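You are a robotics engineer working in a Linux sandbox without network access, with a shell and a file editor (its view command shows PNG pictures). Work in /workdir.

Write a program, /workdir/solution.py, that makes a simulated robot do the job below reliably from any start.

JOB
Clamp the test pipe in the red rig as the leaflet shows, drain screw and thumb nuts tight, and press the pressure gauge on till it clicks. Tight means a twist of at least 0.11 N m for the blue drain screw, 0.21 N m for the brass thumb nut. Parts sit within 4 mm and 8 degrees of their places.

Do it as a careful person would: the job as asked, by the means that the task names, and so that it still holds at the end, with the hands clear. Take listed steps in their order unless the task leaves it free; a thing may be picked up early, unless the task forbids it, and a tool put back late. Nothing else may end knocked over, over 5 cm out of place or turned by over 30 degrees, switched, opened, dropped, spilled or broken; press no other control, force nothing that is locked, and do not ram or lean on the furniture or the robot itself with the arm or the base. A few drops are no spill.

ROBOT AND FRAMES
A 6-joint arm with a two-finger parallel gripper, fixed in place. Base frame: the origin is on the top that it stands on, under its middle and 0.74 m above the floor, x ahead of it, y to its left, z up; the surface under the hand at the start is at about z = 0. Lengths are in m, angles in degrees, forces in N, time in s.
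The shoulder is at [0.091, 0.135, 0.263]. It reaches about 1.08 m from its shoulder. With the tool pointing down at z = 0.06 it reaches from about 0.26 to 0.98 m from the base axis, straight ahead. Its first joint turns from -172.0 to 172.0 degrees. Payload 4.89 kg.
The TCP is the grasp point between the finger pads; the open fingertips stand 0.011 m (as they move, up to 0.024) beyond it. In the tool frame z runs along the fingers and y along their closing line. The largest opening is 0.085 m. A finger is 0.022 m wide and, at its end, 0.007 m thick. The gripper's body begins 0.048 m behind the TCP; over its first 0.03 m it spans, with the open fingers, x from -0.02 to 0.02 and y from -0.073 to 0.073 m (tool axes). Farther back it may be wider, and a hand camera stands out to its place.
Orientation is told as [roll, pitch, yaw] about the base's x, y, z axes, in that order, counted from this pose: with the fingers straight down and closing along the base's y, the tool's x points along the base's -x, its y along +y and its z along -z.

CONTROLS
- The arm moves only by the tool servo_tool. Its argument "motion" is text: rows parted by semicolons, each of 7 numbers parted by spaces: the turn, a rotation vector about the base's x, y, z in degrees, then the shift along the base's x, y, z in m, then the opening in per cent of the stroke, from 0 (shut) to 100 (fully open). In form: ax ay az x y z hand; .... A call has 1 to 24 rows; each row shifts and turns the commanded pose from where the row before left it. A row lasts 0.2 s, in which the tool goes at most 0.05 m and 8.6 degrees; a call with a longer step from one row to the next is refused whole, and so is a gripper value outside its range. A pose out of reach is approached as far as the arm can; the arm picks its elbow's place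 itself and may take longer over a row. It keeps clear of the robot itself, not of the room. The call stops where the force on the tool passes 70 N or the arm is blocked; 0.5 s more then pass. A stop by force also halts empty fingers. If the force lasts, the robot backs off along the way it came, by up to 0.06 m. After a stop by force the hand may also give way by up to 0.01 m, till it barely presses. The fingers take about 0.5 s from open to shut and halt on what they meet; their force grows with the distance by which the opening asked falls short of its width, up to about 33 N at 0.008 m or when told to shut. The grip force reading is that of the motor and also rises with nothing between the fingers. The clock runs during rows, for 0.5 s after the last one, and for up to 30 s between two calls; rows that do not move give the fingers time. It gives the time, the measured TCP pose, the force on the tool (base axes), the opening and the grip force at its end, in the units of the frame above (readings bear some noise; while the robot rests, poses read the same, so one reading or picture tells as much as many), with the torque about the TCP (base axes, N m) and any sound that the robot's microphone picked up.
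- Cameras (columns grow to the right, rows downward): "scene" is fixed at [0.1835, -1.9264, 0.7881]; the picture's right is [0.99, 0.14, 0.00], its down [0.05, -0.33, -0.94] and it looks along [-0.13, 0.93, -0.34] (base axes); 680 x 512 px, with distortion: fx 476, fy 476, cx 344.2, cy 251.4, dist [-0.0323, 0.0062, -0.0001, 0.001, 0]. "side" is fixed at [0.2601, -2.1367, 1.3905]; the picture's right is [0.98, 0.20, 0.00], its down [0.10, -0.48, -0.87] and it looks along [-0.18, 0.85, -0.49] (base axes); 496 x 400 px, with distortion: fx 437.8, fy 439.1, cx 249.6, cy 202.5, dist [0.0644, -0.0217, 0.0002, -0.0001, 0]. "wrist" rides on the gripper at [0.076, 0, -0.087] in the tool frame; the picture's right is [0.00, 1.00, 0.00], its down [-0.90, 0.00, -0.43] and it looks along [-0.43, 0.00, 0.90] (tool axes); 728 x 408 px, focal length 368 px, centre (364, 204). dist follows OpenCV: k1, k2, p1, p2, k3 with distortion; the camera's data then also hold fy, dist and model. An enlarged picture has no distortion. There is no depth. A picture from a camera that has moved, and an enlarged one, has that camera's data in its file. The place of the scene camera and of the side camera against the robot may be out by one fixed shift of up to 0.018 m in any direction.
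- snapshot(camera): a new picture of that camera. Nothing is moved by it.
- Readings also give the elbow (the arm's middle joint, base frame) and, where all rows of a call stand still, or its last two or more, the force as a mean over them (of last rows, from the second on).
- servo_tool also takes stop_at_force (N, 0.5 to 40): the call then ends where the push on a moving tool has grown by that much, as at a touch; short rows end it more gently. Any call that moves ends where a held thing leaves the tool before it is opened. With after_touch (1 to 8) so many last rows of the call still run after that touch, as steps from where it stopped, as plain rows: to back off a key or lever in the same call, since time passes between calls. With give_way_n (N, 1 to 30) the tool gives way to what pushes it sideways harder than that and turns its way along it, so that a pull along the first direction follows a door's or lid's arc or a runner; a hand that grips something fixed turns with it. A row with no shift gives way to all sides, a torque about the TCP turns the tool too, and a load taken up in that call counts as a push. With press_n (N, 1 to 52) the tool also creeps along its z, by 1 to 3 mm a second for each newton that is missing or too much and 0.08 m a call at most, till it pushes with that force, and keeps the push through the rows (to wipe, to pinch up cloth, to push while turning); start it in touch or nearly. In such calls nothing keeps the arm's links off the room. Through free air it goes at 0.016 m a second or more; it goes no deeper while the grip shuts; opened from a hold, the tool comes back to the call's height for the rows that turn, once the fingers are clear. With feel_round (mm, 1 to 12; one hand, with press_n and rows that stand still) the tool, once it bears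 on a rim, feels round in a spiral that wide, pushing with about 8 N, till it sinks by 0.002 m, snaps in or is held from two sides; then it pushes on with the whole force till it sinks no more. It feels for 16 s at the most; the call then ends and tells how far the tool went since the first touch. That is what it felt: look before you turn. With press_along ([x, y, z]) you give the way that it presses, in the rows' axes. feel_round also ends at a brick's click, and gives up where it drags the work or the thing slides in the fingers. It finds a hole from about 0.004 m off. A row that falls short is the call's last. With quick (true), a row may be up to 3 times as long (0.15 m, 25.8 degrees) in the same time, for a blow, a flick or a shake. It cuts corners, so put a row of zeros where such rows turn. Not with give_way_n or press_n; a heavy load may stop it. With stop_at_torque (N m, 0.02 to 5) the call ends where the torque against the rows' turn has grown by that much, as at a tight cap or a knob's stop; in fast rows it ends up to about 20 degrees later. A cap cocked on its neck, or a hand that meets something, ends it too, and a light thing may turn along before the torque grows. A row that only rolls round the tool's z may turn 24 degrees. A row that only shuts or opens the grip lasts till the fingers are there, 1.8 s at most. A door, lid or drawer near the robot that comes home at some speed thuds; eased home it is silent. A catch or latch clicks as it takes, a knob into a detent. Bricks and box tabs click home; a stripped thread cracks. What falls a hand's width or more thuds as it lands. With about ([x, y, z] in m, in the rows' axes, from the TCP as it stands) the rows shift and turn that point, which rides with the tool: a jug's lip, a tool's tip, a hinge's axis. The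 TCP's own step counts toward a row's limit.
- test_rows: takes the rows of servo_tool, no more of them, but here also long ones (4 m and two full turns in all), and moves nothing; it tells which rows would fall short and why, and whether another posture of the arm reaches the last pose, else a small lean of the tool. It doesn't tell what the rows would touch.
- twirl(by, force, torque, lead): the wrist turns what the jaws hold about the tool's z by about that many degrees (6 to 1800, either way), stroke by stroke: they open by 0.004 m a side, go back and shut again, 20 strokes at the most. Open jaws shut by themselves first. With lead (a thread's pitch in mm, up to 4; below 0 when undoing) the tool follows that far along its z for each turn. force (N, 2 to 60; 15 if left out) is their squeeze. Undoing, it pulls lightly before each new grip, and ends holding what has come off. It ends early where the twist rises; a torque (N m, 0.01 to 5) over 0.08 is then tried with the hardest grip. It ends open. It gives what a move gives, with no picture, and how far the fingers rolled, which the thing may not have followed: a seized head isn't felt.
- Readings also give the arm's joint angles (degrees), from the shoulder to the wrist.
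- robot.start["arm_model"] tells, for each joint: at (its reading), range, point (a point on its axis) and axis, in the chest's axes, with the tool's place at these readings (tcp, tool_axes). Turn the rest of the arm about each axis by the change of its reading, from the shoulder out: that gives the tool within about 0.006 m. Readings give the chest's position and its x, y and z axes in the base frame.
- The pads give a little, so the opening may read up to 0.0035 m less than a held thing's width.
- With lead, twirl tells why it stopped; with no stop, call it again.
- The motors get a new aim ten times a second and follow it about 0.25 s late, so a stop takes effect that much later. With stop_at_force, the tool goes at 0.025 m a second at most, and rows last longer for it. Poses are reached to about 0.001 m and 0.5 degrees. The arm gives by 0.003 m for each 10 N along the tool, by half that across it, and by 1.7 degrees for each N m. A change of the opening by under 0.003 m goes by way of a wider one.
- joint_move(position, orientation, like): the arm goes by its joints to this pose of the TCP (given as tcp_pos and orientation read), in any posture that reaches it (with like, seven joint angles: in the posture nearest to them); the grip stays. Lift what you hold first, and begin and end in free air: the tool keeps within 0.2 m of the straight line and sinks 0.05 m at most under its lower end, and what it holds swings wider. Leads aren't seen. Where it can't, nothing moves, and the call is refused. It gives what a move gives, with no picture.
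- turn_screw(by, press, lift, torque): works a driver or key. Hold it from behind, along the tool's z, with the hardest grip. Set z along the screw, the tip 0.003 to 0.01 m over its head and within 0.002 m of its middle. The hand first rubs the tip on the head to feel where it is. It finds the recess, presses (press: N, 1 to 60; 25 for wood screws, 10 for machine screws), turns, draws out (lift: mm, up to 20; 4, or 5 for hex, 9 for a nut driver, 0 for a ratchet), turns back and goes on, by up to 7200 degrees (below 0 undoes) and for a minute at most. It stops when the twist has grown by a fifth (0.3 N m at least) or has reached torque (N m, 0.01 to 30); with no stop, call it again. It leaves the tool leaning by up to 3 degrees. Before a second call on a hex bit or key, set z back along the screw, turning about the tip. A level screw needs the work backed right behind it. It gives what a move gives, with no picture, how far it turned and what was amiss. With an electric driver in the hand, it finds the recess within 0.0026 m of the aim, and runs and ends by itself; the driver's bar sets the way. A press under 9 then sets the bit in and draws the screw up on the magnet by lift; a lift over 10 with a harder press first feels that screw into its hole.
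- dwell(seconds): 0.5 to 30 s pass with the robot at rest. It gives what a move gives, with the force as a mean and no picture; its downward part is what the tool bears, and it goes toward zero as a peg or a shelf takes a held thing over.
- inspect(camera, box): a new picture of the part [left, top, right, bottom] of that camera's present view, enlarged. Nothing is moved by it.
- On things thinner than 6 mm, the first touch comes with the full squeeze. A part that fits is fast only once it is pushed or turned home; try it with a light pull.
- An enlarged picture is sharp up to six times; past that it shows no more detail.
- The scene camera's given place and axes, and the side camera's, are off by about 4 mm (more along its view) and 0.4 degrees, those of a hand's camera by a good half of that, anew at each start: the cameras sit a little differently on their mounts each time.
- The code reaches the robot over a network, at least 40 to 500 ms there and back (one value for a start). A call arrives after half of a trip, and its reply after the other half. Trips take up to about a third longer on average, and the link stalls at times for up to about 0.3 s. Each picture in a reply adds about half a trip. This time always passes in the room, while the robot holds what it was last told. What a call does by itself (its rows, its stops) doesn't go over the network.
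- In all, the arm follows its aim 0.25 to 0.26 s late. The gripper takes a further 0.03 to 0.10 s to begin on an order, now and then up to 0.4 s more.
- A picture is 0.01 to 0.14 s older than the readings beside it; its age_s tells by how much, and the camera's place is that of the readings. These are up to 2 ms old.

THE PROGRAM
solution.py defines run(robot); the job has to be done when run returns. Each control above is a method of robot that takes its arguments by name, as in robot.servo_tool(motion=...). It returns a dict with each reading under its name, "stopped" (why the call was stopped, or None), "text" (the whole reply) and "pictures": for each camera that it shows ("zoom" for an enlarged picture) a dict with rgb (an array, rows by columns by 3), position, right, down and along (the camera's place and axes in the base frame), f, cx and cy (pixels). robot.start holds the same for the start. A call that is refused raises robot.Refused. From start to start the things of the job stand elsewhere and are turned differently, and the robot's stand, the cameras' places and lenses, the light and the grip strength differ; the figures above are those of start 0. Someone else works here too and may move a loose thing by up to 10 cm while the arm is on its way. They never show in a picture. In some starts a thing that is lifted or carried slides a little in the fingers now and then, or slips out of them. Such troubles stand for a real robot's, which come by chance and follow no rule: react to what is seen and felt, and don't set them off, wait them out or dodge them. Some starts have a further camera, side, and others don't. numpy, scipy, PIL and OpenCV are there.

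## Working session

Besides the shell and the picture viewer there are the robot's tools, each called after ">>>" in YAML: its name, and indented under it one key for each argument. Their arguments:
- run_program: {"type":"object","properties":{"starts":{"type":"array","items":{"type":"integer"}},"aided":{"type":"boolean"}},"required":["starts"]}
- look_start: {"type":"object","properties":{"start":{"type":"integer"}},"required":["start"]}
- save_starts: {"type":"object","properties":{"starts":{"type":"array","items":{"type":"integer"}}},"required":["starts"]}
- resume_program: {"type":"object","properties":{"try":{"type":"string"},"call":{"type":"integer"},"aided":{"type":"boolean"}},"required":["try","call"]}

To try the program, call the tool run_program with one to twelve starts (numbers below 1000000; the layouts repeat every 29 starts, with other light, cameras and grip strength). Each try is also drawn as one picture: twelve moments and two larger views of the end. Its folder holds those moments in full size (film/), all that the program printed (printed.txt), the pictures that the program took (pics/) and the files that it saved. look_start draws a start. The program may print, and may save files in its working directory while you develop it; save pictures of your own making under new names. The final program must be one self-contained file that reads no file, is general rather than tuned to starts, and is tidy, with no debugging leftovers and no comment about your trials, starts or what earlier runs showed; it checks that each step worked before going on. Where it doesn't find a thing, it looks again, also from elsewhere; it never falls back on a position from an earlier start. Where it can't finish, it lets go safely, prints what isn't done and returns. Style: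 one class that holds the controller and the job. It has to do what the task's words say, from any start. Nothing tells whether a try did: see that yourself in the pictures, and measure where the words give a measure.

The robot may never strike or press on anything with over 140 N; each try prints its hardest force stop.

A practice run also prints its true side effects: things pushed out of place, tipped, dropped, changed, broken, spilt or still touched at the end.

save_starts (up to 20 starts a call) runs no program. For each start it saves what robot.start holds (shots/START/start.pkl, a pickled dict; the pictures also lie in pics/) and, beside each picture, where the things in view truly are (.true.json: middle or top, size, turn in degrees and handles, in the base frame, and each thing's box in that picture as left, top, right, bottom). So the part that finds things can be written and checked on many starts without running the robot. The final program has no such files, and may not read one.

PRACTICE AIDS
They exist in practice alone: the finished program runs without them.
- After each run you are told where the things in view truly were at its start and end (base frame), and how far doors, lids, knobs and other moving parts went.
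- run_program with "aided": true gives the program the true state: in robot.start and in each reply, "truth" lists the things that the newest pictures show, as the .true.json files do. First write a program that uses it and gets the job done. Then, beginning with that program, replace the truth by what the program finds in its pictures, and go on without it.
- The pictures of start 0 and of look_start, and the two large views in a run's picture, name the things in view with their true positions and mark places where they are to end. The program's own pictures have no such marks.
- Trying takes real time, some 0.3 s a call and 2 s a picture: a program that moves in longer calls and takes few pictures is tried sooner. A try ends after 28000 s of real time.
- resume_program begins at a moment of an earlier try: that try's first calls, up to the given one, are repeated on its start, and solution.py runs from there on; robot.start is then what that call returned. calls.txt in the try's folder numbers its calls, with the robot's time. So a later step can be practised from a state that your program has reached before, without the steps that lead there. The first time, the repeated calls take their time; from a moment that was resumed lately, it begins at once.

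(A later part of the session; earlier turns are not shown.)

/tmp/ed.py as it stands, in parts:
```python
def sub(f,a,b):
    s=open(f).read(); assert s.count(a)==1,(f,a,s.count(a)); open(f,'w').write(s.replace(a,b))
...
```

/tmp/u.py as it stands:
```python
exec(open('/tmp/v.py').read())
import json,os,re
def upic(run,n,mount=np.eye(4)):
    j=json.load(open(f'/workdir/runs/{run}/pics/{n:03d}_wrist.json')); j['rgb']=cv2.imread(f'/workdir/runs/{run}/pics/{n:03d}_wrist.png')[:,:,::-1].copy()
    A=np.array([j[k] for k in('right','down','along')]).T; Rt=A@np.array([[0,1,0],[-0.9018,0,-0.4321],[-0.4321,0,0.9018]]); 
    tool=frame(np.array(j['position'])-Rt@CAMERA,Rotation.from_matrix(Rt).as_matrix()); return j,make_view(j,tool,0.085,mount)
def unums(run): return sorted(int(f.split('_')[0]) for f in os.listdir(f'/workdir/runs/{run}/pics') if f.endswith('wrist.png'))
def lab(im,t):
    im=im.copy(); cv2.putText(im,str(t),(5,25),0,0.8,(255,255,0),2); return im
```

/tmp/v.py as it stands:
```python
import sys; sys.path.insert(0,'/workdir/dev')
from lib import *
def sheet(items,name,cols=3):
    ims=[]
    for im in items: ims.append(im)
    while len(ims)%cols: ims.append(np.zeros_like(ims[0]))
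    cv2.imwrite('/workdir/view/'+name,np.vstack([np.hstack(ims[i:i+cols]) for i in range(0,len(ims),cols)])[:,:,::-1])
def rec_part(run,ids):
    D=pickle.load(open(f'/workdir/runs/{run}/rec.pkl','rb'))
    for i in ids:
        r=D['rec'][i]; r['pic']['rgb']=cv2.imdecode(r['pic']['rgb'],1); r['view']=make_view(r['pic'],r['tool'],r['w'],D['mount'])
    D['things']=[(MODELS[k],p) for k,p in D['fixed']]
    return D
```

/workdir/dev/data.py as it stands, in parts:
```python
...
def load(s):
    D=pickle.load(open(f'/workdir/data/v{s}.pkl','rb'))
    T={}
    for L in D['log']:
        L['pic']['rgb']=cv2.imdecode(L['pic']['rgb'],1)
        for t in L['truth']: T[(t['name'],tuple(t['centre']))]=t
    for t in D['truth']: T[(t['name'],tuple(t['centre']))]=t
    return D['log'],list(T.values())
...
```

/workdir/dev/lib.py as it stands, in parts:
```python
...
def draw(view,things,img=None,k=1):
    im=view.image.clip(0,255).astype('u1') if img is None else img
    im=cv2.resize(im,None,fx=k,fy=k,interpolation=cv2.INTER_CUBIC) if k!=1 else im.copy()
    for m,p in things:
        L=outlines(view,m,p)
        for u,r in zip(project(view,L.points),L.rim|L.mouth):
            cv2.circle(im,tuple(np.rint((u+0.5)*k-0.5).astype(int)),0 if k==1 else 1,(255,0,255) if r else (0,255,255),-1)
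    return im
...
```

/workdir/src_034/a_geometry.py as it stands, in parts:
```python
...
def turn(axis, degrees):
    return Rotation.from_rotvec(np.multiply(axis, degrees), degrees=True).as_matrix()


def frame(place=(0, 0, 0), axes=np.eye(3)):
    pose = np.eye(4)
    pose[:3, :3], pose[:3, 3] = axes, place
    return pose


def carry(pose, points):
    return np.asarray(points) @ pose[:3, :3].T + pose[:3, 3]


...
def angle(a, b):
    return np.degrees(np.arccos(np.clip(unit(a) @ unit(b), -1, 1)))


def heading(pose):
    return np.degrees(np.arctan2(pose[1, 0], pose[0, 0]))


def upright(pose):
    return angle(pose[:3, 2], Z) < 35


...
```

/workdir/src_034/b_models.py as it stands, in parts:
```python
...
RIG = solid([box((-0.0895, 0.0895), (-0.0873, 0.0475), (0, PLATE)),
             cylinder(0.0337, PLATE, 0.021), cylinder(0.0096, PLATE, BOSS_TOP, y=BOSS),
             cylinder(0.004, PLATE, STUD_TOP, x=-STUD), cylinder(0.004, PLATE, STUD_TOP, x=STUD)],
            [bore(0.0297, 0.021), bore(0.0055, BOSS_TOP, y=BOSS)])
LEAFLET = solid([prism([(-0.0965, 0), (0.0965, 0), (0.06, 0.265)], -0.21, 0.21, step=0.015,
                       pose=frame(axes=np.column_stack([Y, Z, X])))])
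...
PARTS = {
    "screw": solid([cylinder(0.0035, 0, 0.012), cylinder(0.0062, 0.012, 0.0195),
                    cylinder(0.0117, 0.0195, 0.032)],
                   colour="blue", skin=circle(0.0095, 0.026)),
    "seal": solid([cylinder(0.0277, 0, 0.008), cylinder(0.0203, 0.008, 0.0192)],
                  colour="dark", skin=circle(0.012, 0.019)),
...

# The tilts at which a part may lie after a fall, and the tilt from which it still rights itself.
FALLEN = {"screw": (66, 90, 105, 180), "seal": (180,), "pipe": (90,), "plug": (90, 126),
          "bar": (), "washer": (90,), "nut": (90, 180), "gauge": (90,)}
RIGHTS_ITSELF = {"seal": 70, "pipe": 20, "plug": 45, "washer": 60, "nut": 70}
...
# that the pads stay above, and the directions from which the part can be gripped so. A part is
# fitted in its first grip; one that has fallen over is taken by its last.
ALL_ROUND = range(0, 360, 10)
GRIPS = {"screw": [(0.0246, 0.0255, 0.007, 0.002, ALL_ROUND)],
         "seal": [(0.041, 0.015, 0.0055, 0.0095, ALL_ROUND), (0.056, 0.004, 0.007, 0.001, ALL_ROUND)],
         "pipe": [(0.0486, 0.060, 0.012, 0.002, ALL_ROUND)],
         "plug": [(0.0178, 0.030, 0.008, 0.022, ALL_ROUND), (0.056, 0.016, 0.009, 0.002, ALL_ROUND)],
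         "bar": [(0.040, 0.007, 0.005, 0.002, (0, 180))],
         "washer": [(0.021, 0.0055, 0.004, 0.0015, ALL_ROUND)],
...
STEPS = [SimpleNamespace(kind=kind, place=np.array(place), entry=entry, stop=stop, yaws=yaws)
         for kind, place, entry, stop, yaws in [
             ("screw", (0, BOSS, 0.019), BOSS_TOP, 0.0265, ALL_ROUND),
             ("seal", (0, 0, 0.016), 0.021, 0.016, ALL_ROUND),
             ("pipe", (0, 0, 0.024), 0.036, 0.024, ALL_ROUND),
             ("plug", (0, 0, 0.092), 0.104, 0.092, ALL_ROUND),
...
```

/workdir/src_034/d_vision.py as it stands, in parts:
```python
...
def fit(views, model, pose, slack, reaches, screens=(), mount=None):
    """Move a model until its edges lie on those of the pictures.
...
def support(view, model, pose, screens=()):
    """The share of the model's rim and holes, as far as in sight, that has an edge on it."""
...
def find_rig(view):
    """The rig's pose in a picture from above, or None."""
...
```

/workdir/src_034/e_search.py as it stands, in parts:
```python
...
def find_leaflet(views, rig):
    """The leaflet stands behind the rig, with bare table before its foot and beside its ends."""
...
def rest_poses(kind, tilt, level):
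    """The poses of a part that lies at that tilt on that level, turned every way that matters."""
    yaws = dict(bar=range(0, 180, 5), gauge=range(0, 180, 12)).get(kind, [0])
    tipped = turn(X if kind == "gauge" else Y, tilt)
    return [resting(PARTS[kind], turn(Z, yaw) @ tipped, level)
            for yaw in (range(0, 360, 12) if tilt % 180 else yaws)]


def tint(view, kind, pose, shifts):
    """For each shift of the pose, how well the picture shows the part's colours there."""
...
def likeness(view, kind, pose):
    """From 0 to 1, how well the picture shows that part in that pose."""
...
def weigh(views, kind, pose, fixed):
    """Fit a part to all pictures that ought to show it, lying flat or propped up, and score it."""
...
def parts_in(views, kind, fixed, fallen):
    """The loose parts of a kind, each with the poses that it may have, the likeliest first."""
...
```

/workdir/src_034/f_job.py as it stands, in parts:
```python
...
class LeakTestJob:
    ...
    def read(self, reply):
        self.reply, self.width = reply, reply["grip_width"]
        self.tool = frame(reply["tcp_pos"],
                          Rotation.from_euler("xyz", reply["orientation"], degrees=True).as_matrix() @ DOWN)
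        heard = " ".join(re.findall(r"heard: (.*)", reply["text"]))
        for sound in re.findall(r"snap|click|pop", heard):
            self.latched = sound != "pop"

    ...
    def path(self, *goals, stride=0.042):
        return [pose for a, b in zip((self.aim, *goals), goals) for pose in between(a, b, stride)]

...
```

View /workdir/view/s.png

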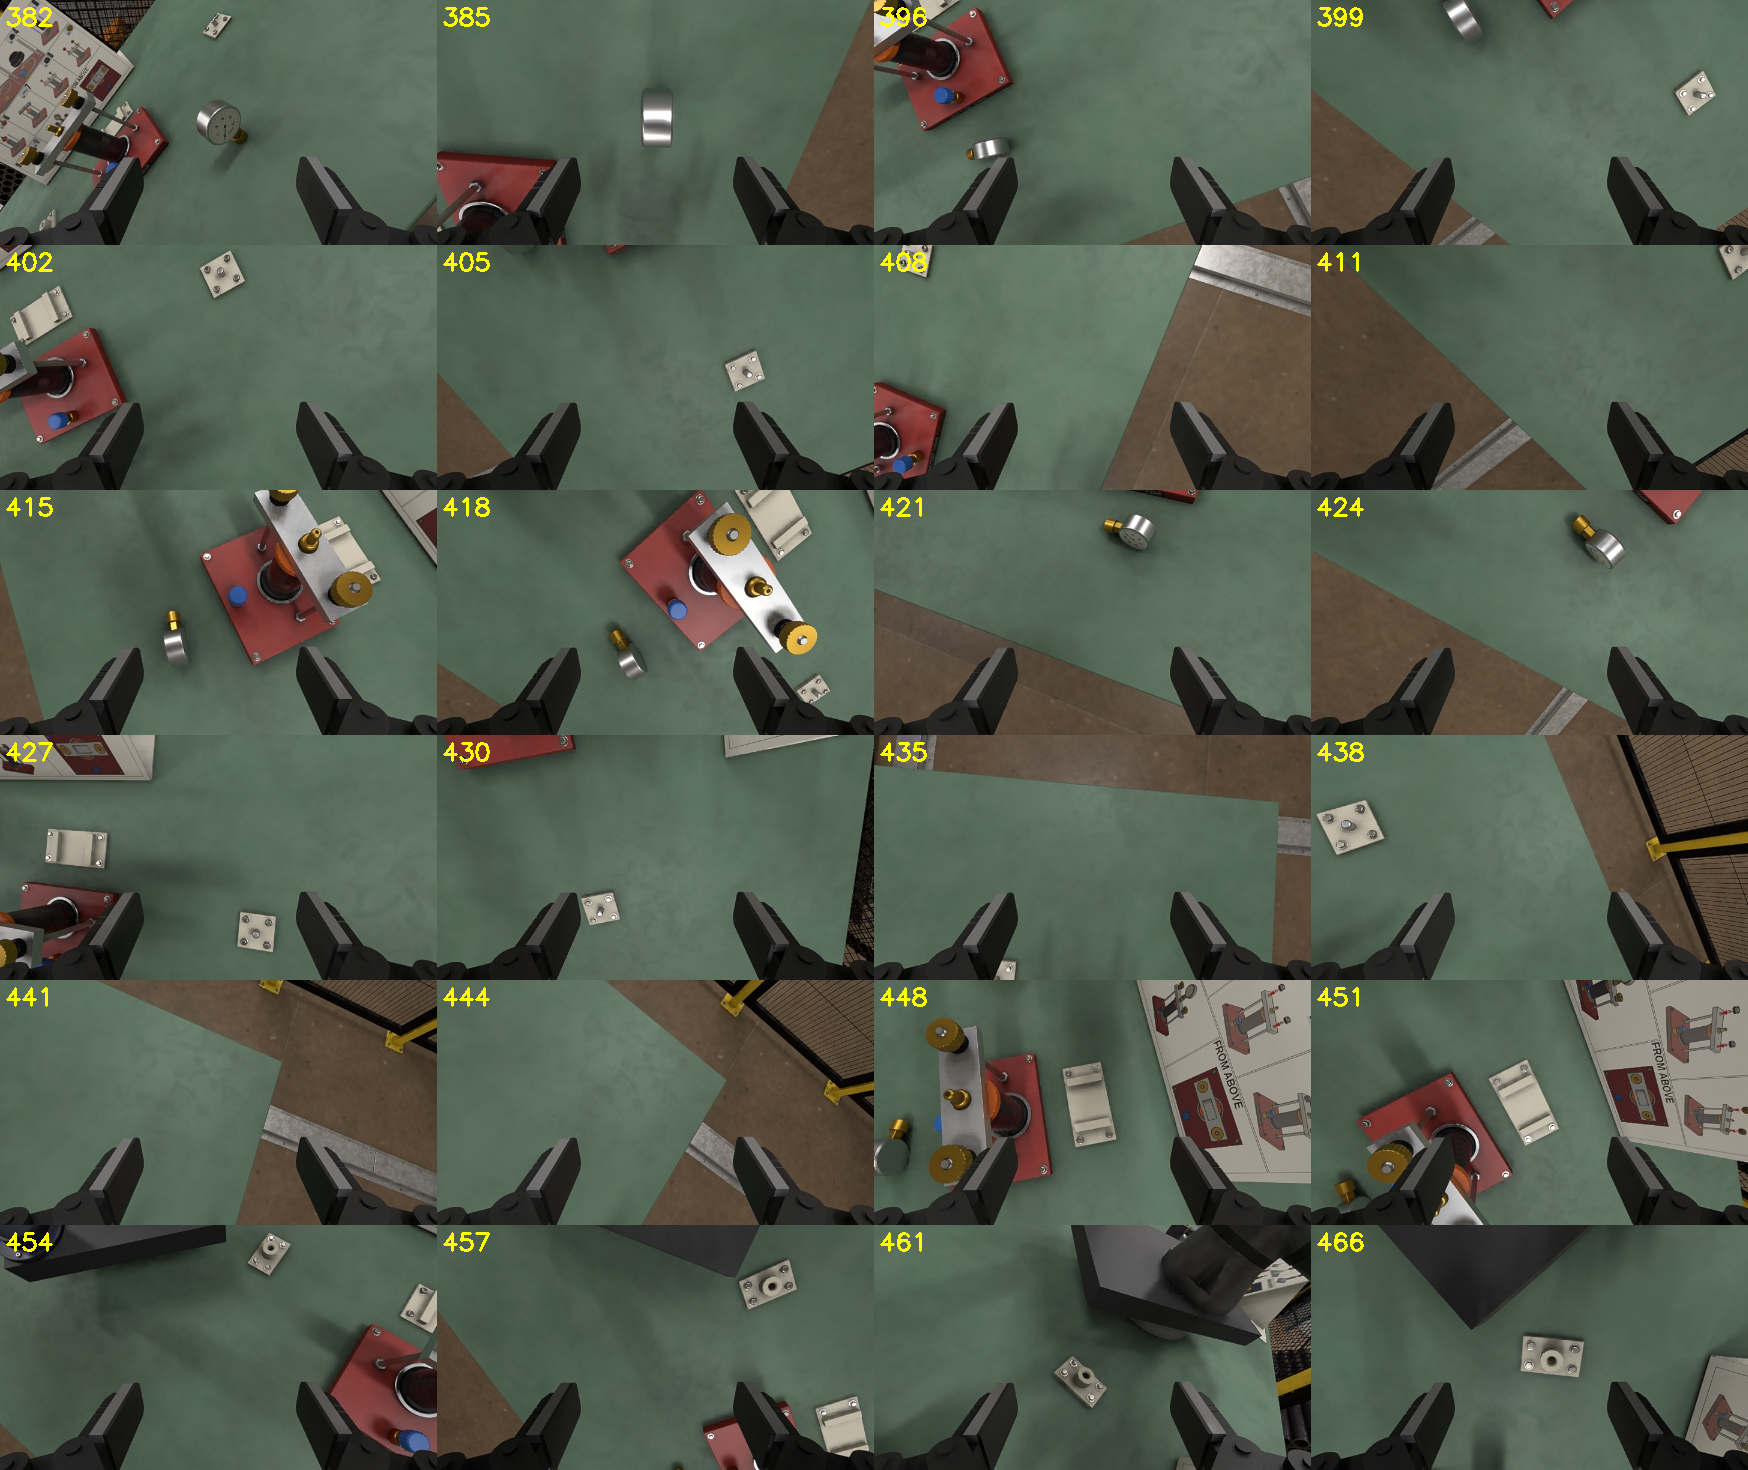

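```bash
cd /workdir; export OMP_NUM_THREADS=1 OPENBLAS_NUM_THREADS=1; python -c "
exec(open('/tmp/u.py').read())
r='034_start111'; N=[1490,1493,1496,1499,1502,1511,1519,1523,1526,1562,1567,1571,1574,1582,1590,1594,1643,1651,1660,1784,1792,1800,1852,1855]
sheet([lab(cv2.resize(upic(r,n)[0]['rgb'],None,fx=0.6,fy=0.6),n) for n in N[:24]],'s.png',4)
r='034_start113'; N=[n for n in unums(r) if n>=135]; print(N[:60])
sheet([lab(cv2.resize(upic(r,n)[0]['rgb'],None,fx=0.5,fy=0.5),n) for n in N[:45]],'s2.png',5)
"; cat runs/034_start113/printed.txt; cat src/c_robot.py
```

```text
[143, 154, 157, 160, 164, 167, 170, 173, 177, 180, 183, 186, 190, 194, 197, 201, 204, 207, 211, 214, 217, 220, 225, 228, 231, 234, 237, 241, 244, 247, 251, 254, 259, 270, 274, 279, 289, 298, 301, 306, 317, 326, 330, 333, 338, 349, 357, 361, 364, 372, 377, 380, 389, 394, 397, 406, 411, 414, 425, 430]
screw: tight at 0.21 N m
Trying again, as the seal has left the fingers.
Trying again, as no seal is to be found within reach.
nut: tight at 0.26 and 0.28 N m
The pipe is clamped and the gauge is on.


# ---------------------------------------------------------------- the robot's shape

STROKE, PAD = 0.085, 0.011
CAMERA, CAMERA_LEAN = np.array([0.076, 0.0, -0.087]), 25.6
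DOWN = np.diag([-1.0, 1.0, -1.0])
HUB = np.array([0.06, 0.0, 0.263])
UPPER_ARM, FOREARM, SIDESTEP, WRIST, HAND = 0.425, 0.392, 0.134, 0.1, 0.242
REACH, SWING_RANGE, ROLL_RANGE = (0.162, 0.811), 102, 168
MAST, MAST_ROOM = np.array([-0.225, -0.095]), 0.158
ROBOT_FOOT = solid([box((-0.3, 0.15), (-0.22, 0.12), (0, 0.095), step=1)])
BALL = unit(np.array([p for p in product((-1, 0, 1), repeat=3) if any(p)], float))


def fingertip(width):
    """How far the fingertips stand beyond the TCP."""
    return np.sqrt(0.05715 ** 2 - (width / 2 - 0.0052) ** 2) - 0.0326


def finger_boxes(width):
    """The x, y and z ranges that the fingers take up."""
    half, tip = width / 2, fingertip(width)
    boxes = [((-PAD, PAD), (half, half + 0.007), (tip - 0.04, tip)),
             ((-PAD, PAD), (half, half + 0.0135), (tip - 0.045, tip - 0.007)),
             ((-0.02, 0.02), (half, half + 0.024), (tip - 0.07, tip - 0.036)),
             ((-0.02, 0.02), (half, 0.073), (-0.09, tip - 0.056))]
    return boxes + [(xs, (-ys[1], -ys[0]), zs) for xs, ys, zs in boxes]


def fingers(width):
    return solid([box(*ranges, step=1) for ranges in finger_boxes(width)])


def lattice(*ranges):
    """Points on the faces of a box."""
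    ticks = [np.linspace(low, high, 2 + int((high - low) / 0.007)) for low, high in ranges]
    points = np.stack(np.meshgrid(*ticks), axis=-1).reshape(-1, 3)
    return points[((points == points.min(axis=0)) | (points == points.max(axis=0))).any(axis=1)]


@lru_cache
def hand_points(width):
    """Points on the fingers, the gripper's body, its plug and its camera."""
    boxes = finger_boxes(width) + [((-0.02, 0.02), (-0.04, 0.04), (-0.08, -0.048)),
                                   ((-0.054, -0.031), (-0.016, 0.016), (-0.12, -0.08)),
                                   ((0.038, 0.102), (-0.016, 0.016), (-0.12, -0.08))]
    rings = [circle(0.038, z, count=32) for z in np.arange(-0.078, -0.17, -0.008)]
    return np.vstack([lattice(*ranges) for ranges in boxes] + rings + [circle(0.029, -0.08, count=24)])


def wrist_axes(place, way):
    """The axis of the arm's hinges and that of its last joint but one."""
    x, y, _ = place - HAND * way - HUB
    swing = np.arctan2(y, x) - np.arcsin(min(1.0, SIDESTEP / np.hypot(x, y)))
    hinge = np.array([-np.sin(swing), np.cos(swing), 0])
    return hinge, unit(np.cross(way, hinge))


def roll_of(tool):
    """The angle of the last joint."""
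    link = wrist_axes(tool[:3, 3], tool[:3, 2])[1]
    return np.degrees(np.arctan2(-tool[:3, 0] @ np.cross(tool[:3, 2], link), -tool[:3, 0] @ link))


def tool_at(place, way, roll):
    ahead = turn(way, roll) @ -wrist_axes(place, way)[1]
    return frame(place, np.column_stack([ahead, np.cross(way, ahead), way]))


def camera_at(eye, way, yaw):
    """The tool's pose in which its camera looks that way from there."""
    up = turn(Z, yaw) @ X
    up = unit(up - way * (up @ way))
    axes = np.column_stack([up, np.cross(way, up), way]) @ turn(Y, CAMERA_LEAN)
    return frame(eye - axes @ CAMERA, axes)


def arm_points(tool):
    """Points on the arm's links with the tool in that pose; None where it is out of reach."""
    place, way = tool[:3, 3], tool[:3, 2]
    hinge, link = wrist_axes(place, way)
    shoulder, wrist = HUB + SIDESTEP * hinge, place - HAND * way
    bend = wrist - WRIST * link
    span = np.linalg.norm(bend - shoulder)
    if not REACH[0] < span < REACH[1] or angle(hinge, Y) > SWING_RANGE or abs(roll_of(tool)) > ROLL_RANGE:
        return None
    out, part = (bend - shoulder) / span, (UPPER_ARM ** 2 - FOREARM ** 2 + span ** 2) / (2 * span)
    elbow = shoulder + part * out + np.sqrt(UPPER_ARM ** 2 - part ** 2) * np.cross(out, hinge)
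    if np.linalg.norm(elbow[:2] - MAST) < MAST_ROOM:
        return None
    links = [(shoulder, elbow, 12, 0.06), (elbow - 0.127 * hinge, bend - 0.127 * hinge, 14, 0.045),
             (bend - 0.14 * hinge, bend, 6, 0.045), (bend - 0.02 * link, wrist + 0.02 * link, 6, 0.045),
             (wrist - 0.02 * way, wrist + 0.08 * way, 5, 0.045)]
    return np.vstack([(np.linspace(a, b, count)[:, None] + radius * BALL).reshape(-1, 3)
                      for a, b, count, radius in links])


def lifted(tool, height):
    """The pose raised to that height, and drawn in where the arm doesn't reach it up there."""
    tool = shifted(tool, Z * (height - tool[2, 3]))
    inward = unit((HUB - tool[:3, 3]) * (1, 1, 0))
    poses = (shifted(tool, inward * way) for by in np.arange(0, 0.15, 0.01) for way in (by, -by))
    return next((pose for pose in poses if arm_points(pose) is not None), tool)


def over(tool):
    """The pose above a grip from which the camera shows the part."""
    return shifted(tool, Z * max(0.125 - tool[2, 3], 0.07))


def row(start, goal):
    """The turn and the shift that lead from one pose to the next."""
    spin = Rotation.from_matrix(goal[:3, :3] @ start[:3, :3].T).as_rotvec(degrees=True)
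    return np.concatenate([spin, goal[:3, 3] - start[:3, 3]])


def after(pose, step):
    """The pose to which a row leads."""
    return frame(pose[:3, 3] + step[3:6], turn(step[:3], 1) @ pose[:3, :3])


def between(start, goal, stride=0.04):
    """Poses a row apart that lead round the base, with the last joint inside its range."""
    def terms(tool):
        x, y, z = tool[:3, 3] - HUB
        return np.array([np.hypot(x, y), np.arctan2(y, x), z, roll_of(tool), *tool[:3, 2]])

    count = 1
    while True:
        poses = [tool_at(HUB + [far * np.cos(swing), far * np.sin(swing), z], unit(np.array(way)), roll)
                 for far, swing, z, roll, *way in np.linspace(terms(start), terms(goal), count + 1)]
        steps = np.array([row(a, b) for a, b in zip(poses, poses[1:])])
        excess = max(np.linalg.norm(steps[:, :3], axis=1).max() / 7,
                     np.linalg.norm(steps[:, 3:], axis=1).max() / stride)
        if excess <= 1:
            return poses[1:]
        count = int(np.ceil(count * excess))


def holds(kind, pose):
    """The ways to grip a part that lies so: the tool's pose in the part's axes, the pads' gap,
    how awkward that grip is, and whether the part can be fitted in it."""
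    offsets = np.arange(-5, 6) * 0.0125 if kind == "bar" else (0,)
    stances = [(0, 0)] + [(sign * slant, 0) for slant in (10, 20, 30, 38, 45, 52, 60) for sign in (-1, 1)]
    stances += [(0, aside) for aside in (-0.006, 0.006) if kind != "bar"]
    grips = GRIPS[kind] if upright(pose) else GRIPS[kind][-1:]
    for grip, (slant, aside), offset in product(grips, stances, offsets):
        width, middle, depth, floor, yaws = grip
        room = middle - floor
        if not upright(pose):
            room = carry(pose, middle * Z)[2] - lowest(PARTS[kind], pose) - 0.002
        sine, cosine = abs(np.sin(np.radians(slant))), np.cos(np.radians(slant))
        from_side = min(PAD, room / (2 * sine + 1e-6))
        from_end = min(depth, (room - from_side * sine) / cosine)
        pinch = np.array([np.sign(-slant) * (PAD - from_side) + aside, 0, fingertip(width) - from_end])
        for yaw in yaws:
            up = pose[2, :3] @ turn(Z, yaw)
            if abs(up[1]) < (0.35 if upright(pose) else 0.1):
                lean = slant + (0 if upright(pose) else np.degrees(np.arctan2(up[0], up[2])))
                axes = turn(Z, yaw) @ turn(Y, lean) @ DOWN
                lean, first = angle(axes[:, 2], -Z), grip is GRIPS[kind][0]
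                yield SimpleNamespace(pose=frame((offset, 0, middle) - axes @ pinch, axes), width=width,
                                      cost=lean / 6 + 40 * abs(offset) + 200 * abs(aside) + 4 * (not first),
                                      may_fit=upright(pose) and first and lean < 25 and abs(offset) < 0.03)


# ---------------------------------------------------------------- the map of heights

CELL, MAP_CORNER, CLUTTER, TALLEST_LOOSE = 0.002, np.array([-0.3, -1.15]), 0.024, 0.085
MAP = np.dstack([*np.meshgrid(MAP_CORNER[0] + CELL * np.arange(780), MAP_CORNER[1] + CELL * np.arange(1150)),
                 np.zeros((1150, 780))]).astype(np.float32)


def cells(points):
    return (points[..., :2] - MAP_CORNER) / CELL


def disc(radius):
    return cv2.getStructuringElement(cv2.MORPH_ELLIPSE, (2 * round(radius / CELL) + 1,) * 2)


def heights_of(things):
    """The top of these things over each cell of the map."""
    heights = np.zeros(MAP.shape[:2], np.float32)
    for model, pose in things:
        for block in model.blocks:
            corners, normals = carry(pose, block.corners), block.normals @ pose[:3, :3].T
            hull = cv2.convexHull(np.rint(cells(corners)).astype(np.int32))
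            under = cv2.fillConvexPoly(np.zeros(heights.shape, np.uint8), hull, 1).nonzero()
            normals = normals[normals[:, 2] > 0.1]
            tops = ((corners @ normals.T).max(axis=0) - MAP[under] @ normals.T) / normals[:, 2]
            heights[under] = np.maximum(heights[under], tops.min(axis=1))
    return heights
```

View /workdir/view/s.png

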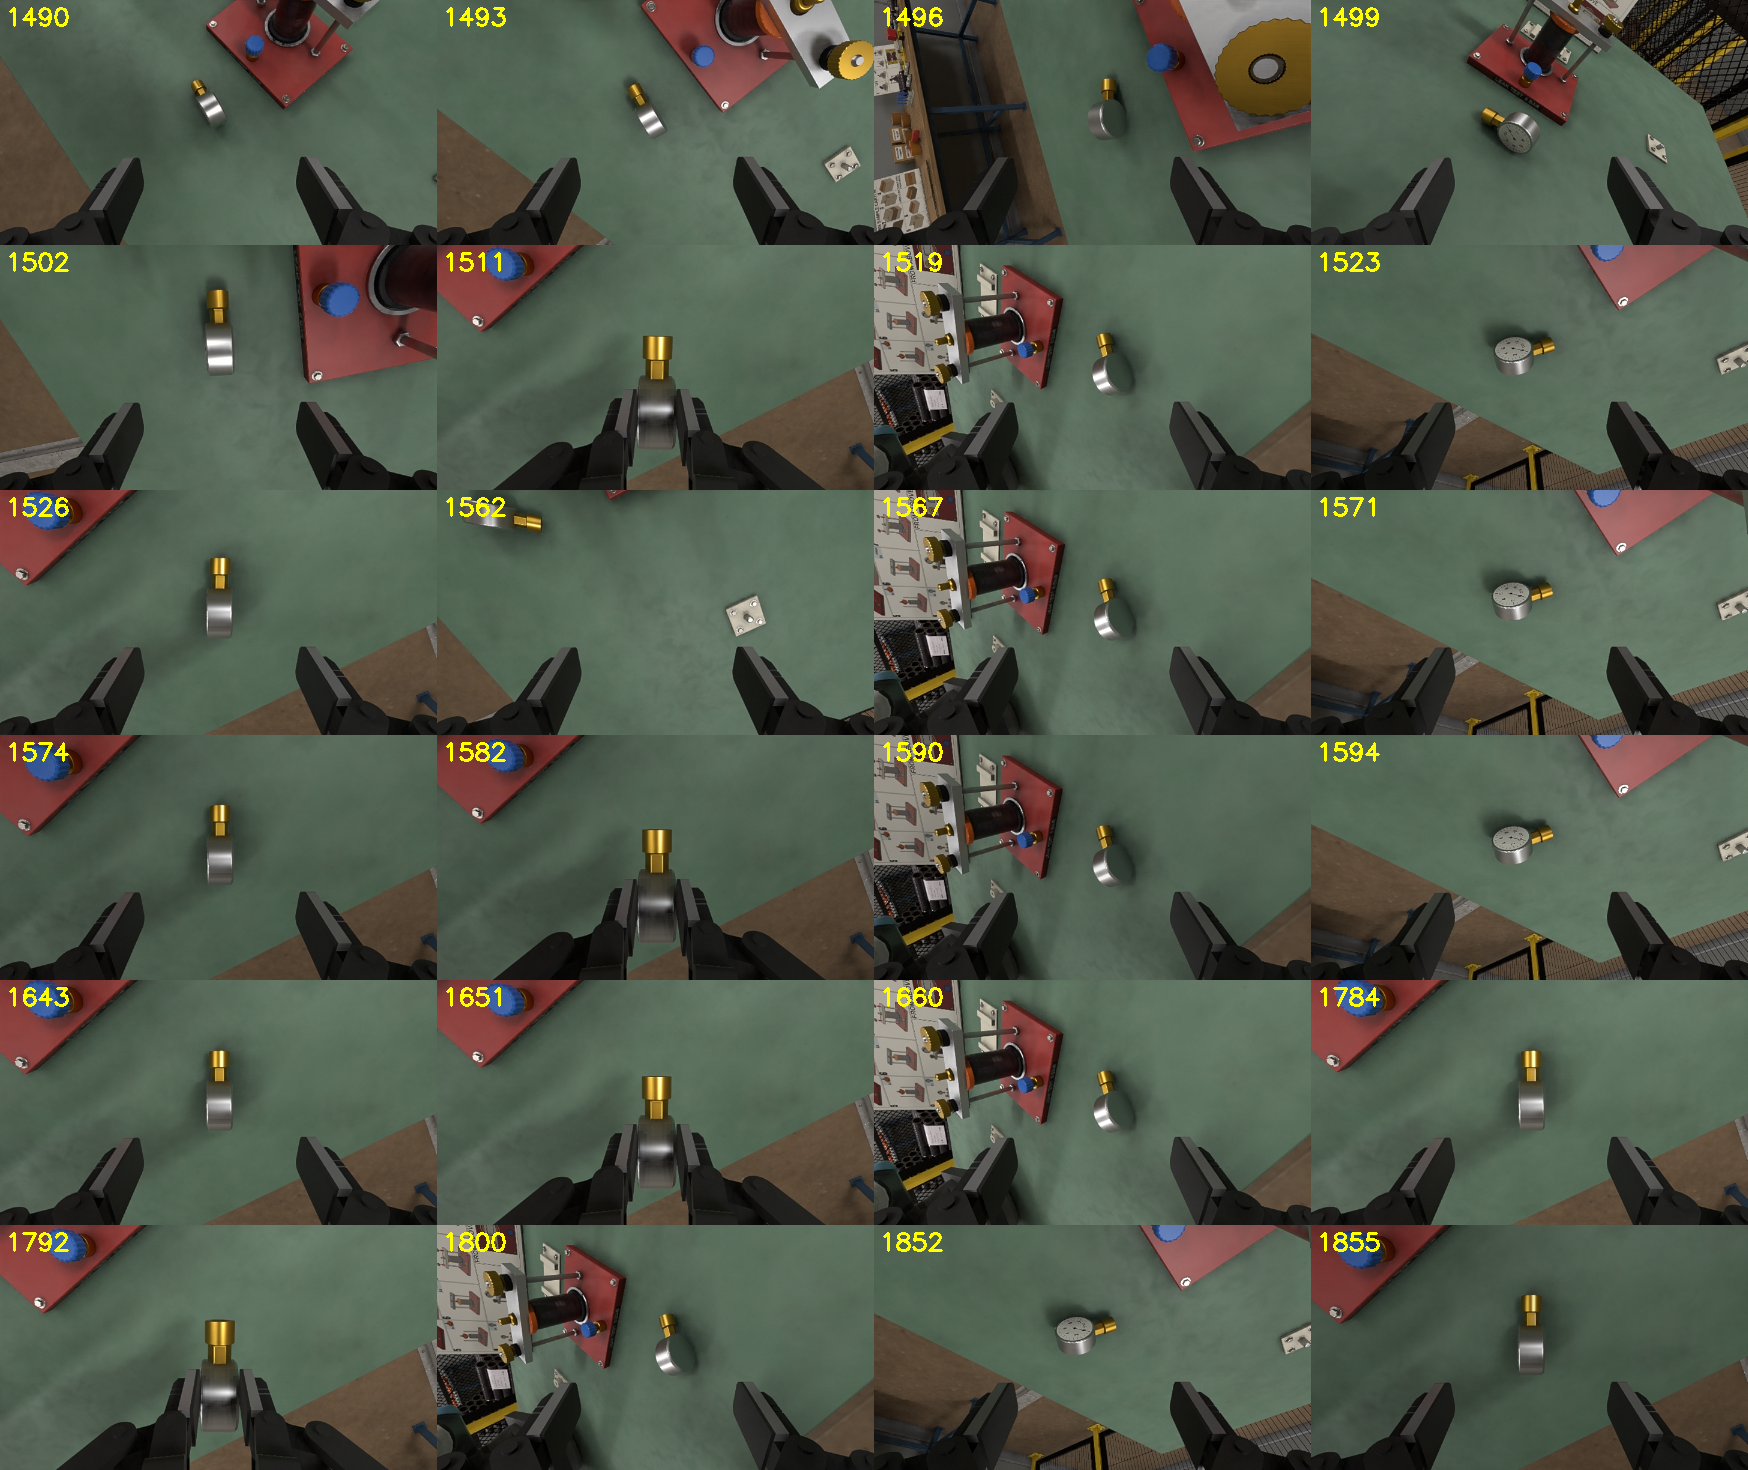

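View /workdir/view/s2.png

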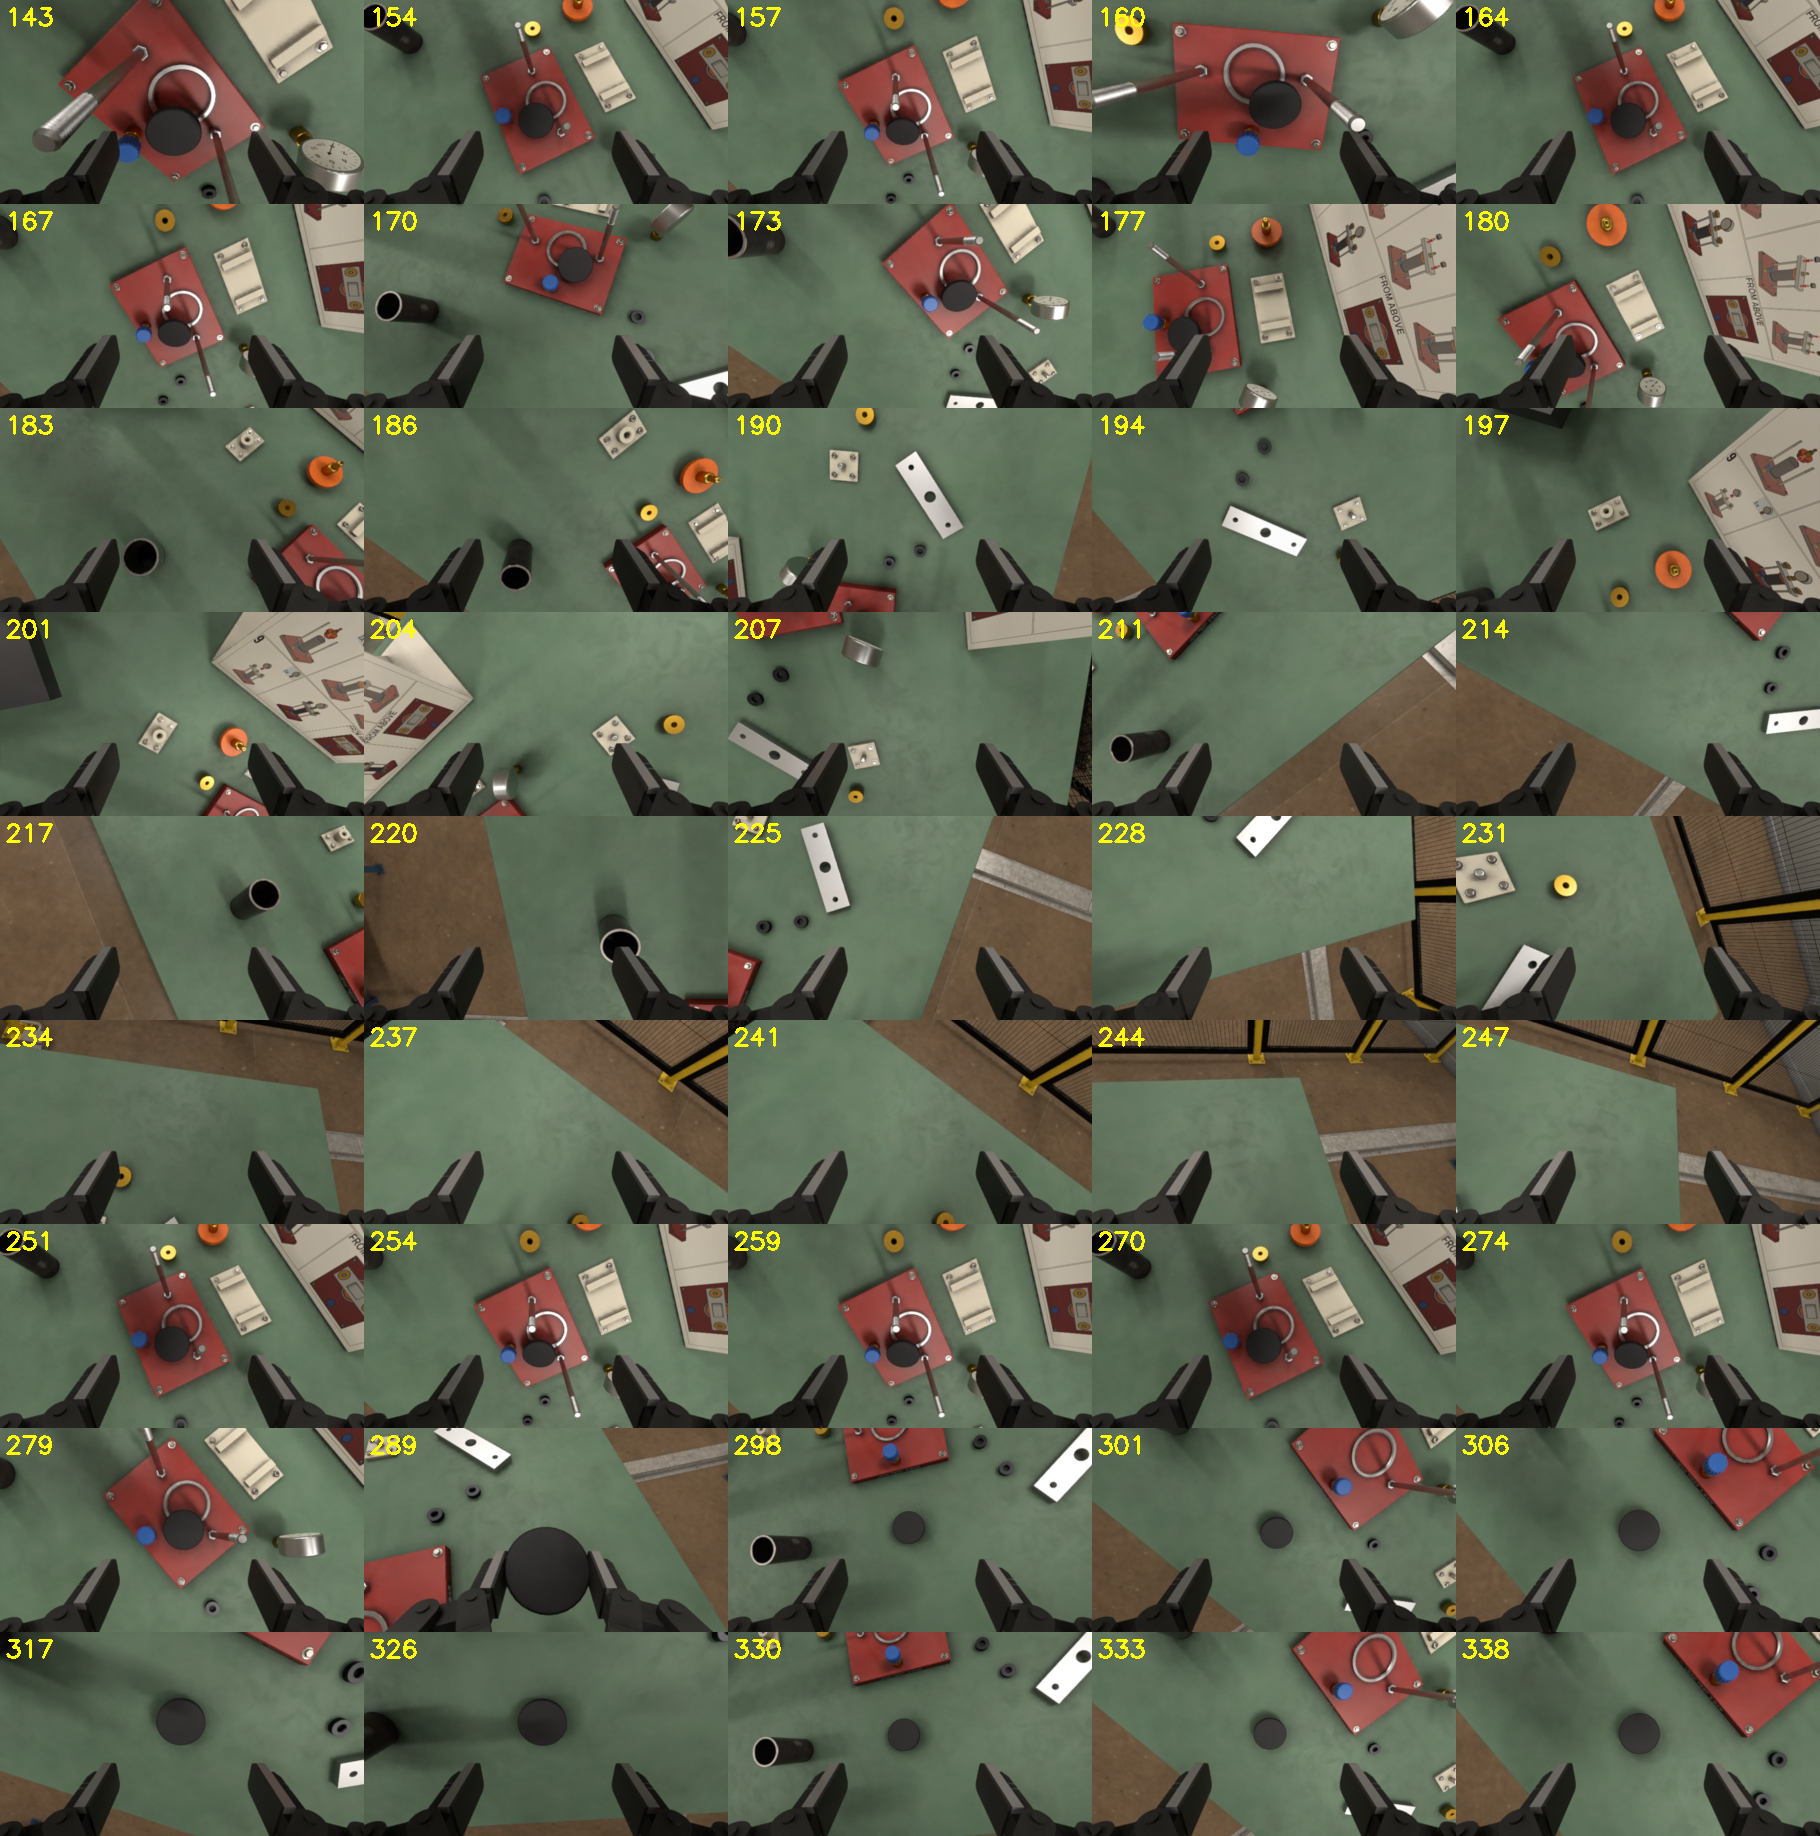

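```bash
cd /workdir; export OMP_NUM_THREADS=1 OPENBLAS_NUM_THREADS=1; cat >> /tmp/u.py <<'E'
def usurvey(run):
    f=f'/tmp/us_{run}.pkl'
    if os.path.exists(f): return pickle.load(open(f,'rb'))
    N=[n for n in unums(run) if n>0]; mount=np.eye(4)
    for k,n in enumerate(N):
        v=upic(run,n)[1]; rig=find_rig(v)
        if rig is not None: break
    rig=frame((*rig[:2,3],0),turn(Z,heading(rig)))
    views=[v]+[upic(run,n)[1] for n in N[k+1:k+5]]
    rig=fit(views,RIG,rig,(0.02,0.02,0.0001,0.01,0.01,5),(0.008,0.006,0.004,0.003,0.002,0.0015,0.001,0.001),mount=mount)
    views+=[upic(run,n,mount)[1] for n in N[k+5:k+9]]
    out=(rig,mount,find_leaflet(views,rig)); pickle.dump(out,open(f,'wb')); return out
def ufixed(run,upto):
    rig,mount,leaf=usurvey(run)
    return [(RIG,rig),(LEAFLET,leaf)]+[(PARTS[s.kind],frame(carry(rig,s.place),rig[:3,:3])) for s in STEPS[:upto]]
def say(p): return '%s y%.0f t%.0f'%((p[:3,3]*1e3).round(1),heading(p),angle(p[:3,2],Z))
E
cat src/a_geometry.py | sed -n 1,144p | grep -n "def upright" -A4; grep -n "def resting" -A8 src/a_geometry.py
python - <<'E'
exec(open('/tmp/ed.py').read())
sub('/workdir/src/b_models.py','"nut": (90, 180), "gauge": (90,)}','"nut": (90, 180), "gauge": (72.5, 90)}')
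sub('/workdir/src/b_models.py','# The tilts at which a part may lie after a fall, and the tilt from which it still rights itself.','# The tilts at which a part may lie after a fall (the gauge on its rim or on a flat face), and\n# the tilt from which it still rights itself.')
sub('/workdir/src/e_search.py','tipped = turn(X if kind == "gauge" else Y, tilt)','tipped = turn(X if (kind, tilt) == ("gauge", 90) else Y, tilt)')
sub('/workdir/src/c_robot.py','grips = GRIPS[kind] if upright(pose) else GRIPS[kind][-1:]','grips = GRIPS[kind] if upright(pose) or kind == "gauge" else GRIPS[kind][-1:]')
sub('/workdir/src/b_models.py','# fitted in its first grip; one that has fallen over is taken by its last.','# fitted in its first grip; a round one that has fallen over is taken by its last.')
E
cat > /tmp/a.py <<'E'
exec(open('/tmp/u.py').read())
r='034_start111'; rig,mount,leaf=usurvey(r); fx=ufixed(r,9); ims=[]
for ns in [(396,399),(402,405),(415,418),(421,424),(448,451),(1490,1493),(1562,1559),(1519,1523)]:
    vs=[upic(r,n,mount)[1] for n in ns]; t=time.process_time()
    P=parts_in(vs,'gauge',fx,True); print(ns,[(say(p.pose),round(p.score,2),[round(angle(q[:3,2],Z)) for q in p.poses]) for p in P],'cpu %.1f'%(time.process_time()-t))
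    ims.append(draw(vs[0],[(PARTS['gauge'],p.pose) for p in P[:1]]))
    if ns==(1490,1493): part=P[0]
v=upic(r,1502,mount)[1]
for pose in part.poses:
    f=weigh([*part.views,v],'gauge',pose,fx); p=fit([v],PARTS['gauge'],f.pose,(0.01,0.01,0.0002,0.1,0.1,10),(0.003,0.002,0.001)); print(say(p),f.score,likeness(v,'gauge',p),support(v,PARTS['gauge'],p))
    if pose is part.poses[0]: ims.append(draw(v,[(PARTS['gauge'],p)]))
sheet([cv2.resize(i,None,fx=0.8,fy=0.8) for i in ims],'s.png')
E
python /tmp/a.py; sed -n 136,175p runs/034_start113/calls.txt | tr '\n' ';'; echo;  sed -n 250,292p runs/034_start113/calls.txt | tr '\n' ';'
```

```text
51:def upright(pose):
52-    return angle(pose[:3, 2], Z) < 35
53-
54-
55-def gap(a, b):
129:def resting(model, axes, level=0.0):
130-    """The pose in which the model, turned so, touches that level."""
131-    return frame(Z * (level - lowest(model, frame(axes=axes))), axes)
132-
133-
134-def pierced(model, eye, points, reach=1.0, inset=0.0003):
135-    """Which lines from the eye to the points (model's axes) run into the model."""
136-    hit = np.zeros(len(points), bool)
137-    for block in model.blocks:
(396, 399) [('[ 226.1 -532.6    9.7] y-56 t72', np.float64(0.29), [72])] cpu 2.8
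(402, 405) [] cpu 2.7
(415, 418) [('[ 231.2 -542.6    9.7] y-55 t73', np.float64(0.38), [73, 0])] cpu 9.1
(421, 424) [('[ 232.2 -542.9    9.7] y-57 t73', np.float64(0.43), [73])] cpu 2.1
(448, 451) [] cpu 6.7
(1490, 1493) [('[ 231.5 -542.6    9.7] y-56 t73', np.float64(0.38), [73, 1])] cpu 4.0
(1562, 1559) [('[ 292.  -623.8    9.7] y-170 t72', np.float64(0.4), [72, 0])] cpu 2.8
(1519, 1523) [('[ 292.  -626.2    9.7] y-171 t73', np.float64(0.3), [73])] cpu 5.2
[ 231.5 -542.6    9.7] y-56 t73 0.4958805480119461 0.7947444319820541 0.810126582278481
[ 258.7 -587.6    0.2] y121 t1 0.2121577912389827 0.16370884773662553 0.35185185185185186
136 271.1 s servo_tool;137 271.2 s snapshot;138 272.9 s test_rows;139 275.9 s servo_tool;140 276.1 s snapshot;141 276.7 s test_rows;142 279.5 s servo_tool;143 279.7 s snapshot;144 281.4 s test_rows;145 284.2 s servo_tool;146 284.4 s snapshot;147 284.9 s test_rows;148 287.5 s servo_tool;149 287.8 s snapshot;150 289.0 s test_rows;151 292.1 s servo_tool;152 292.3 s snapshot;153 292.8 s test_rows;154 295.3 s servo_tool;155 295.5 s snapshot;156 296.6 s test_rows;157 302.1 s servo_tool;158 302.3 s snapshot;159 302.9 s test_rows;160 308.4 s servo_tool;161 309.5 s servo_tool;162 309.6 s snapshot;163 310.6 s test_rows;164 314.3 s servo_tool;165 314.5 s snapshot;166 315.0 s test_rows;167 318.1 s servo_tool;168 318.3 s snapshot;169 319.2 s test_rows;170 323.7 s servo_tool;171 323.9 s snapshot;172 324.4 s test_rows;173 329.4 s servo_tool;174 329.6 s snapshot;175 330.3 s test_rows;
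250 449.0 s snapshot;251 453.2 s servo_tool;252 455.5 s servo_tool;253 456.5 s servo_tool;254 457.6 s servo_tool;255 458.7 s servo_tool;256 459.1 s test_rows;257 464.3 s servo_tool;258 464.5 s snapshot;259 465.1 s test_rows;260 468.6 s servo_tool;261 468.7 s snapshot;262 471.4 s test_rows;263 475.5 s servo_tool;264 475.9 s test_rows;265 479.4 s servo_tool;266 479.5 s snapshot;267 482.1 s test_rows;268 484.6 s servo_tool;269 486.0 s servo_tool;270 490.1 s servo_tool;271 491.5 s servo_tool;272 492.8 s servo_tool;273 494.1 s servo_tool;274 496.2 s test_rows;275 498.9 s servo_tool;276 499.0 s snapshot;277 501.4 s test_rows;278 502.3 s servo_tool;279 506.4 s servo_tool;280 507.8 s servo_tool;281 509.5 s servo_tool;282 510.8 s servo_tool;283 512.9 s test_rows;284 515.6 s servo_tool;285 515.8 s snapshot;286 516.6 s test_rows;287 519.5 s servo_tool;288 519.7 s snapshot;289 520.2 s test_rows;290 523.7 s servo_tool;291 523.9 s snapshot;292 526.3 s test_rows;
```

```bash
cd /workdir; export OMP_NUM_THREADS=1 OPENBLAS_NUM_THREADS=1; cat > /tmp/b.py <<'E'
exec(open('/tmp/u.py').read())
r='034_start113'; rig,mount,leaf=usurvey(r); fx=ufixed(r,1); ims=[]; print(say(rig))
for ns,c in [((154,157),160),((160,164,167),160),((170,173),160),((251,254),259),((270,274),279)]:
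    vs=[upic(r,n,mount)[1] for n in ns]; t=time.process_time()
    P=parts_in(vs,'seal',fx,True); print(ns,[(say(p.pose),round(p.score,2),[say(q) for q in p.poses]) for p in P],'cpu %.1f'%(time.process_time()-t))
    for v in vs[-2:]: ims.append(draw(v,[(PARTS['seal'],p.pose) for p in P[:1]]))
    v=upic(r,c,mount)[1]; im=draw(v,[])
    for part in P[:1]:
      for pose in part.poses:
        f=weigh([*part.views,v],'seal',pose,fx); p=fit([v],PARTS['seal'],f.pose,(0.01,0.01,0.0002,0.1,0.1,10),(0.003,0.002,0.001)); print('   ',say(p),f.score,likeness(v,'seal',p),support(v,PARTS['seal'],p),tint(v,'seal',p,np.zeros((1,3))))
        if pose is part.poses[0]: im=draw(v,[(PARTS['seal'],p)])
    ims.append(im)
sheet([cv2.resize(i,None,fx=0.8,fy=0.8) for i in ims],'s2.png')
E
python /tmp/b.py
```

```text
[ 395.1 -551.5    0. ] y-45 t0
(154, 157) [('[ 393.7 -589.3   36.8] y180 t175', np.float64(0.35), ['[ 393.7 -589.3   36.8] y180 t175', '[ 393.  -589.6   15.7] y0 t0'])] cpu 1.2
    [ 393.2 -590.6   38.8] y177 t165 0.4665256568483874 0.7321428571428571 1.0 [1.]
    [ 393.1 -592.8   15.7] y1 t0 0.294036865234375 0.415 0.6 [1.]
(160, 164, 167) [('[ 393.2 -590.5   38.5] y180 t165', np.float64(0.46), ['[ 393.2 -590.5   38.5] y180 t165'])] cpu 1.8
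    [ 393.2 -590.7   38.5] y176 t165 0.5908333794279863 0.7142857142857143 1.0 [1.]
(170, 173) [('[ 393.7 -591.    38.8] y-179 t166', np.float64(0.41), ['[ 393.7 -591.    38.8] y-179 t166'])] cpu 1.1
    [ 393.2 -590.7   38.8] y172 t166 0.543158671512746 0.6667729591836734 0.9107142857142857 [1.]
(251, 254) [('[ 393.6 -589.2   34.9] y179 t180', np.float64(0.35), ['[ 393.6 -589.2   34.9] y179 t180'])] cpu 1.2
    [ 392.9 -588.8   36.7] y177 t173 0.38636363636363635 0.375 0.5 [1.]
(270, 274) [('[ 394.  -589.4   37.4] y-180 t174', np.float64(0.35), ['[ 394.  -589.4   37.4] y-180 t174'])] cpu 1.1
    [ 393.8 -589.5   37.5] y178 t174 0.4681764632936508 0.7291666666666666 1.0 [1.]
```

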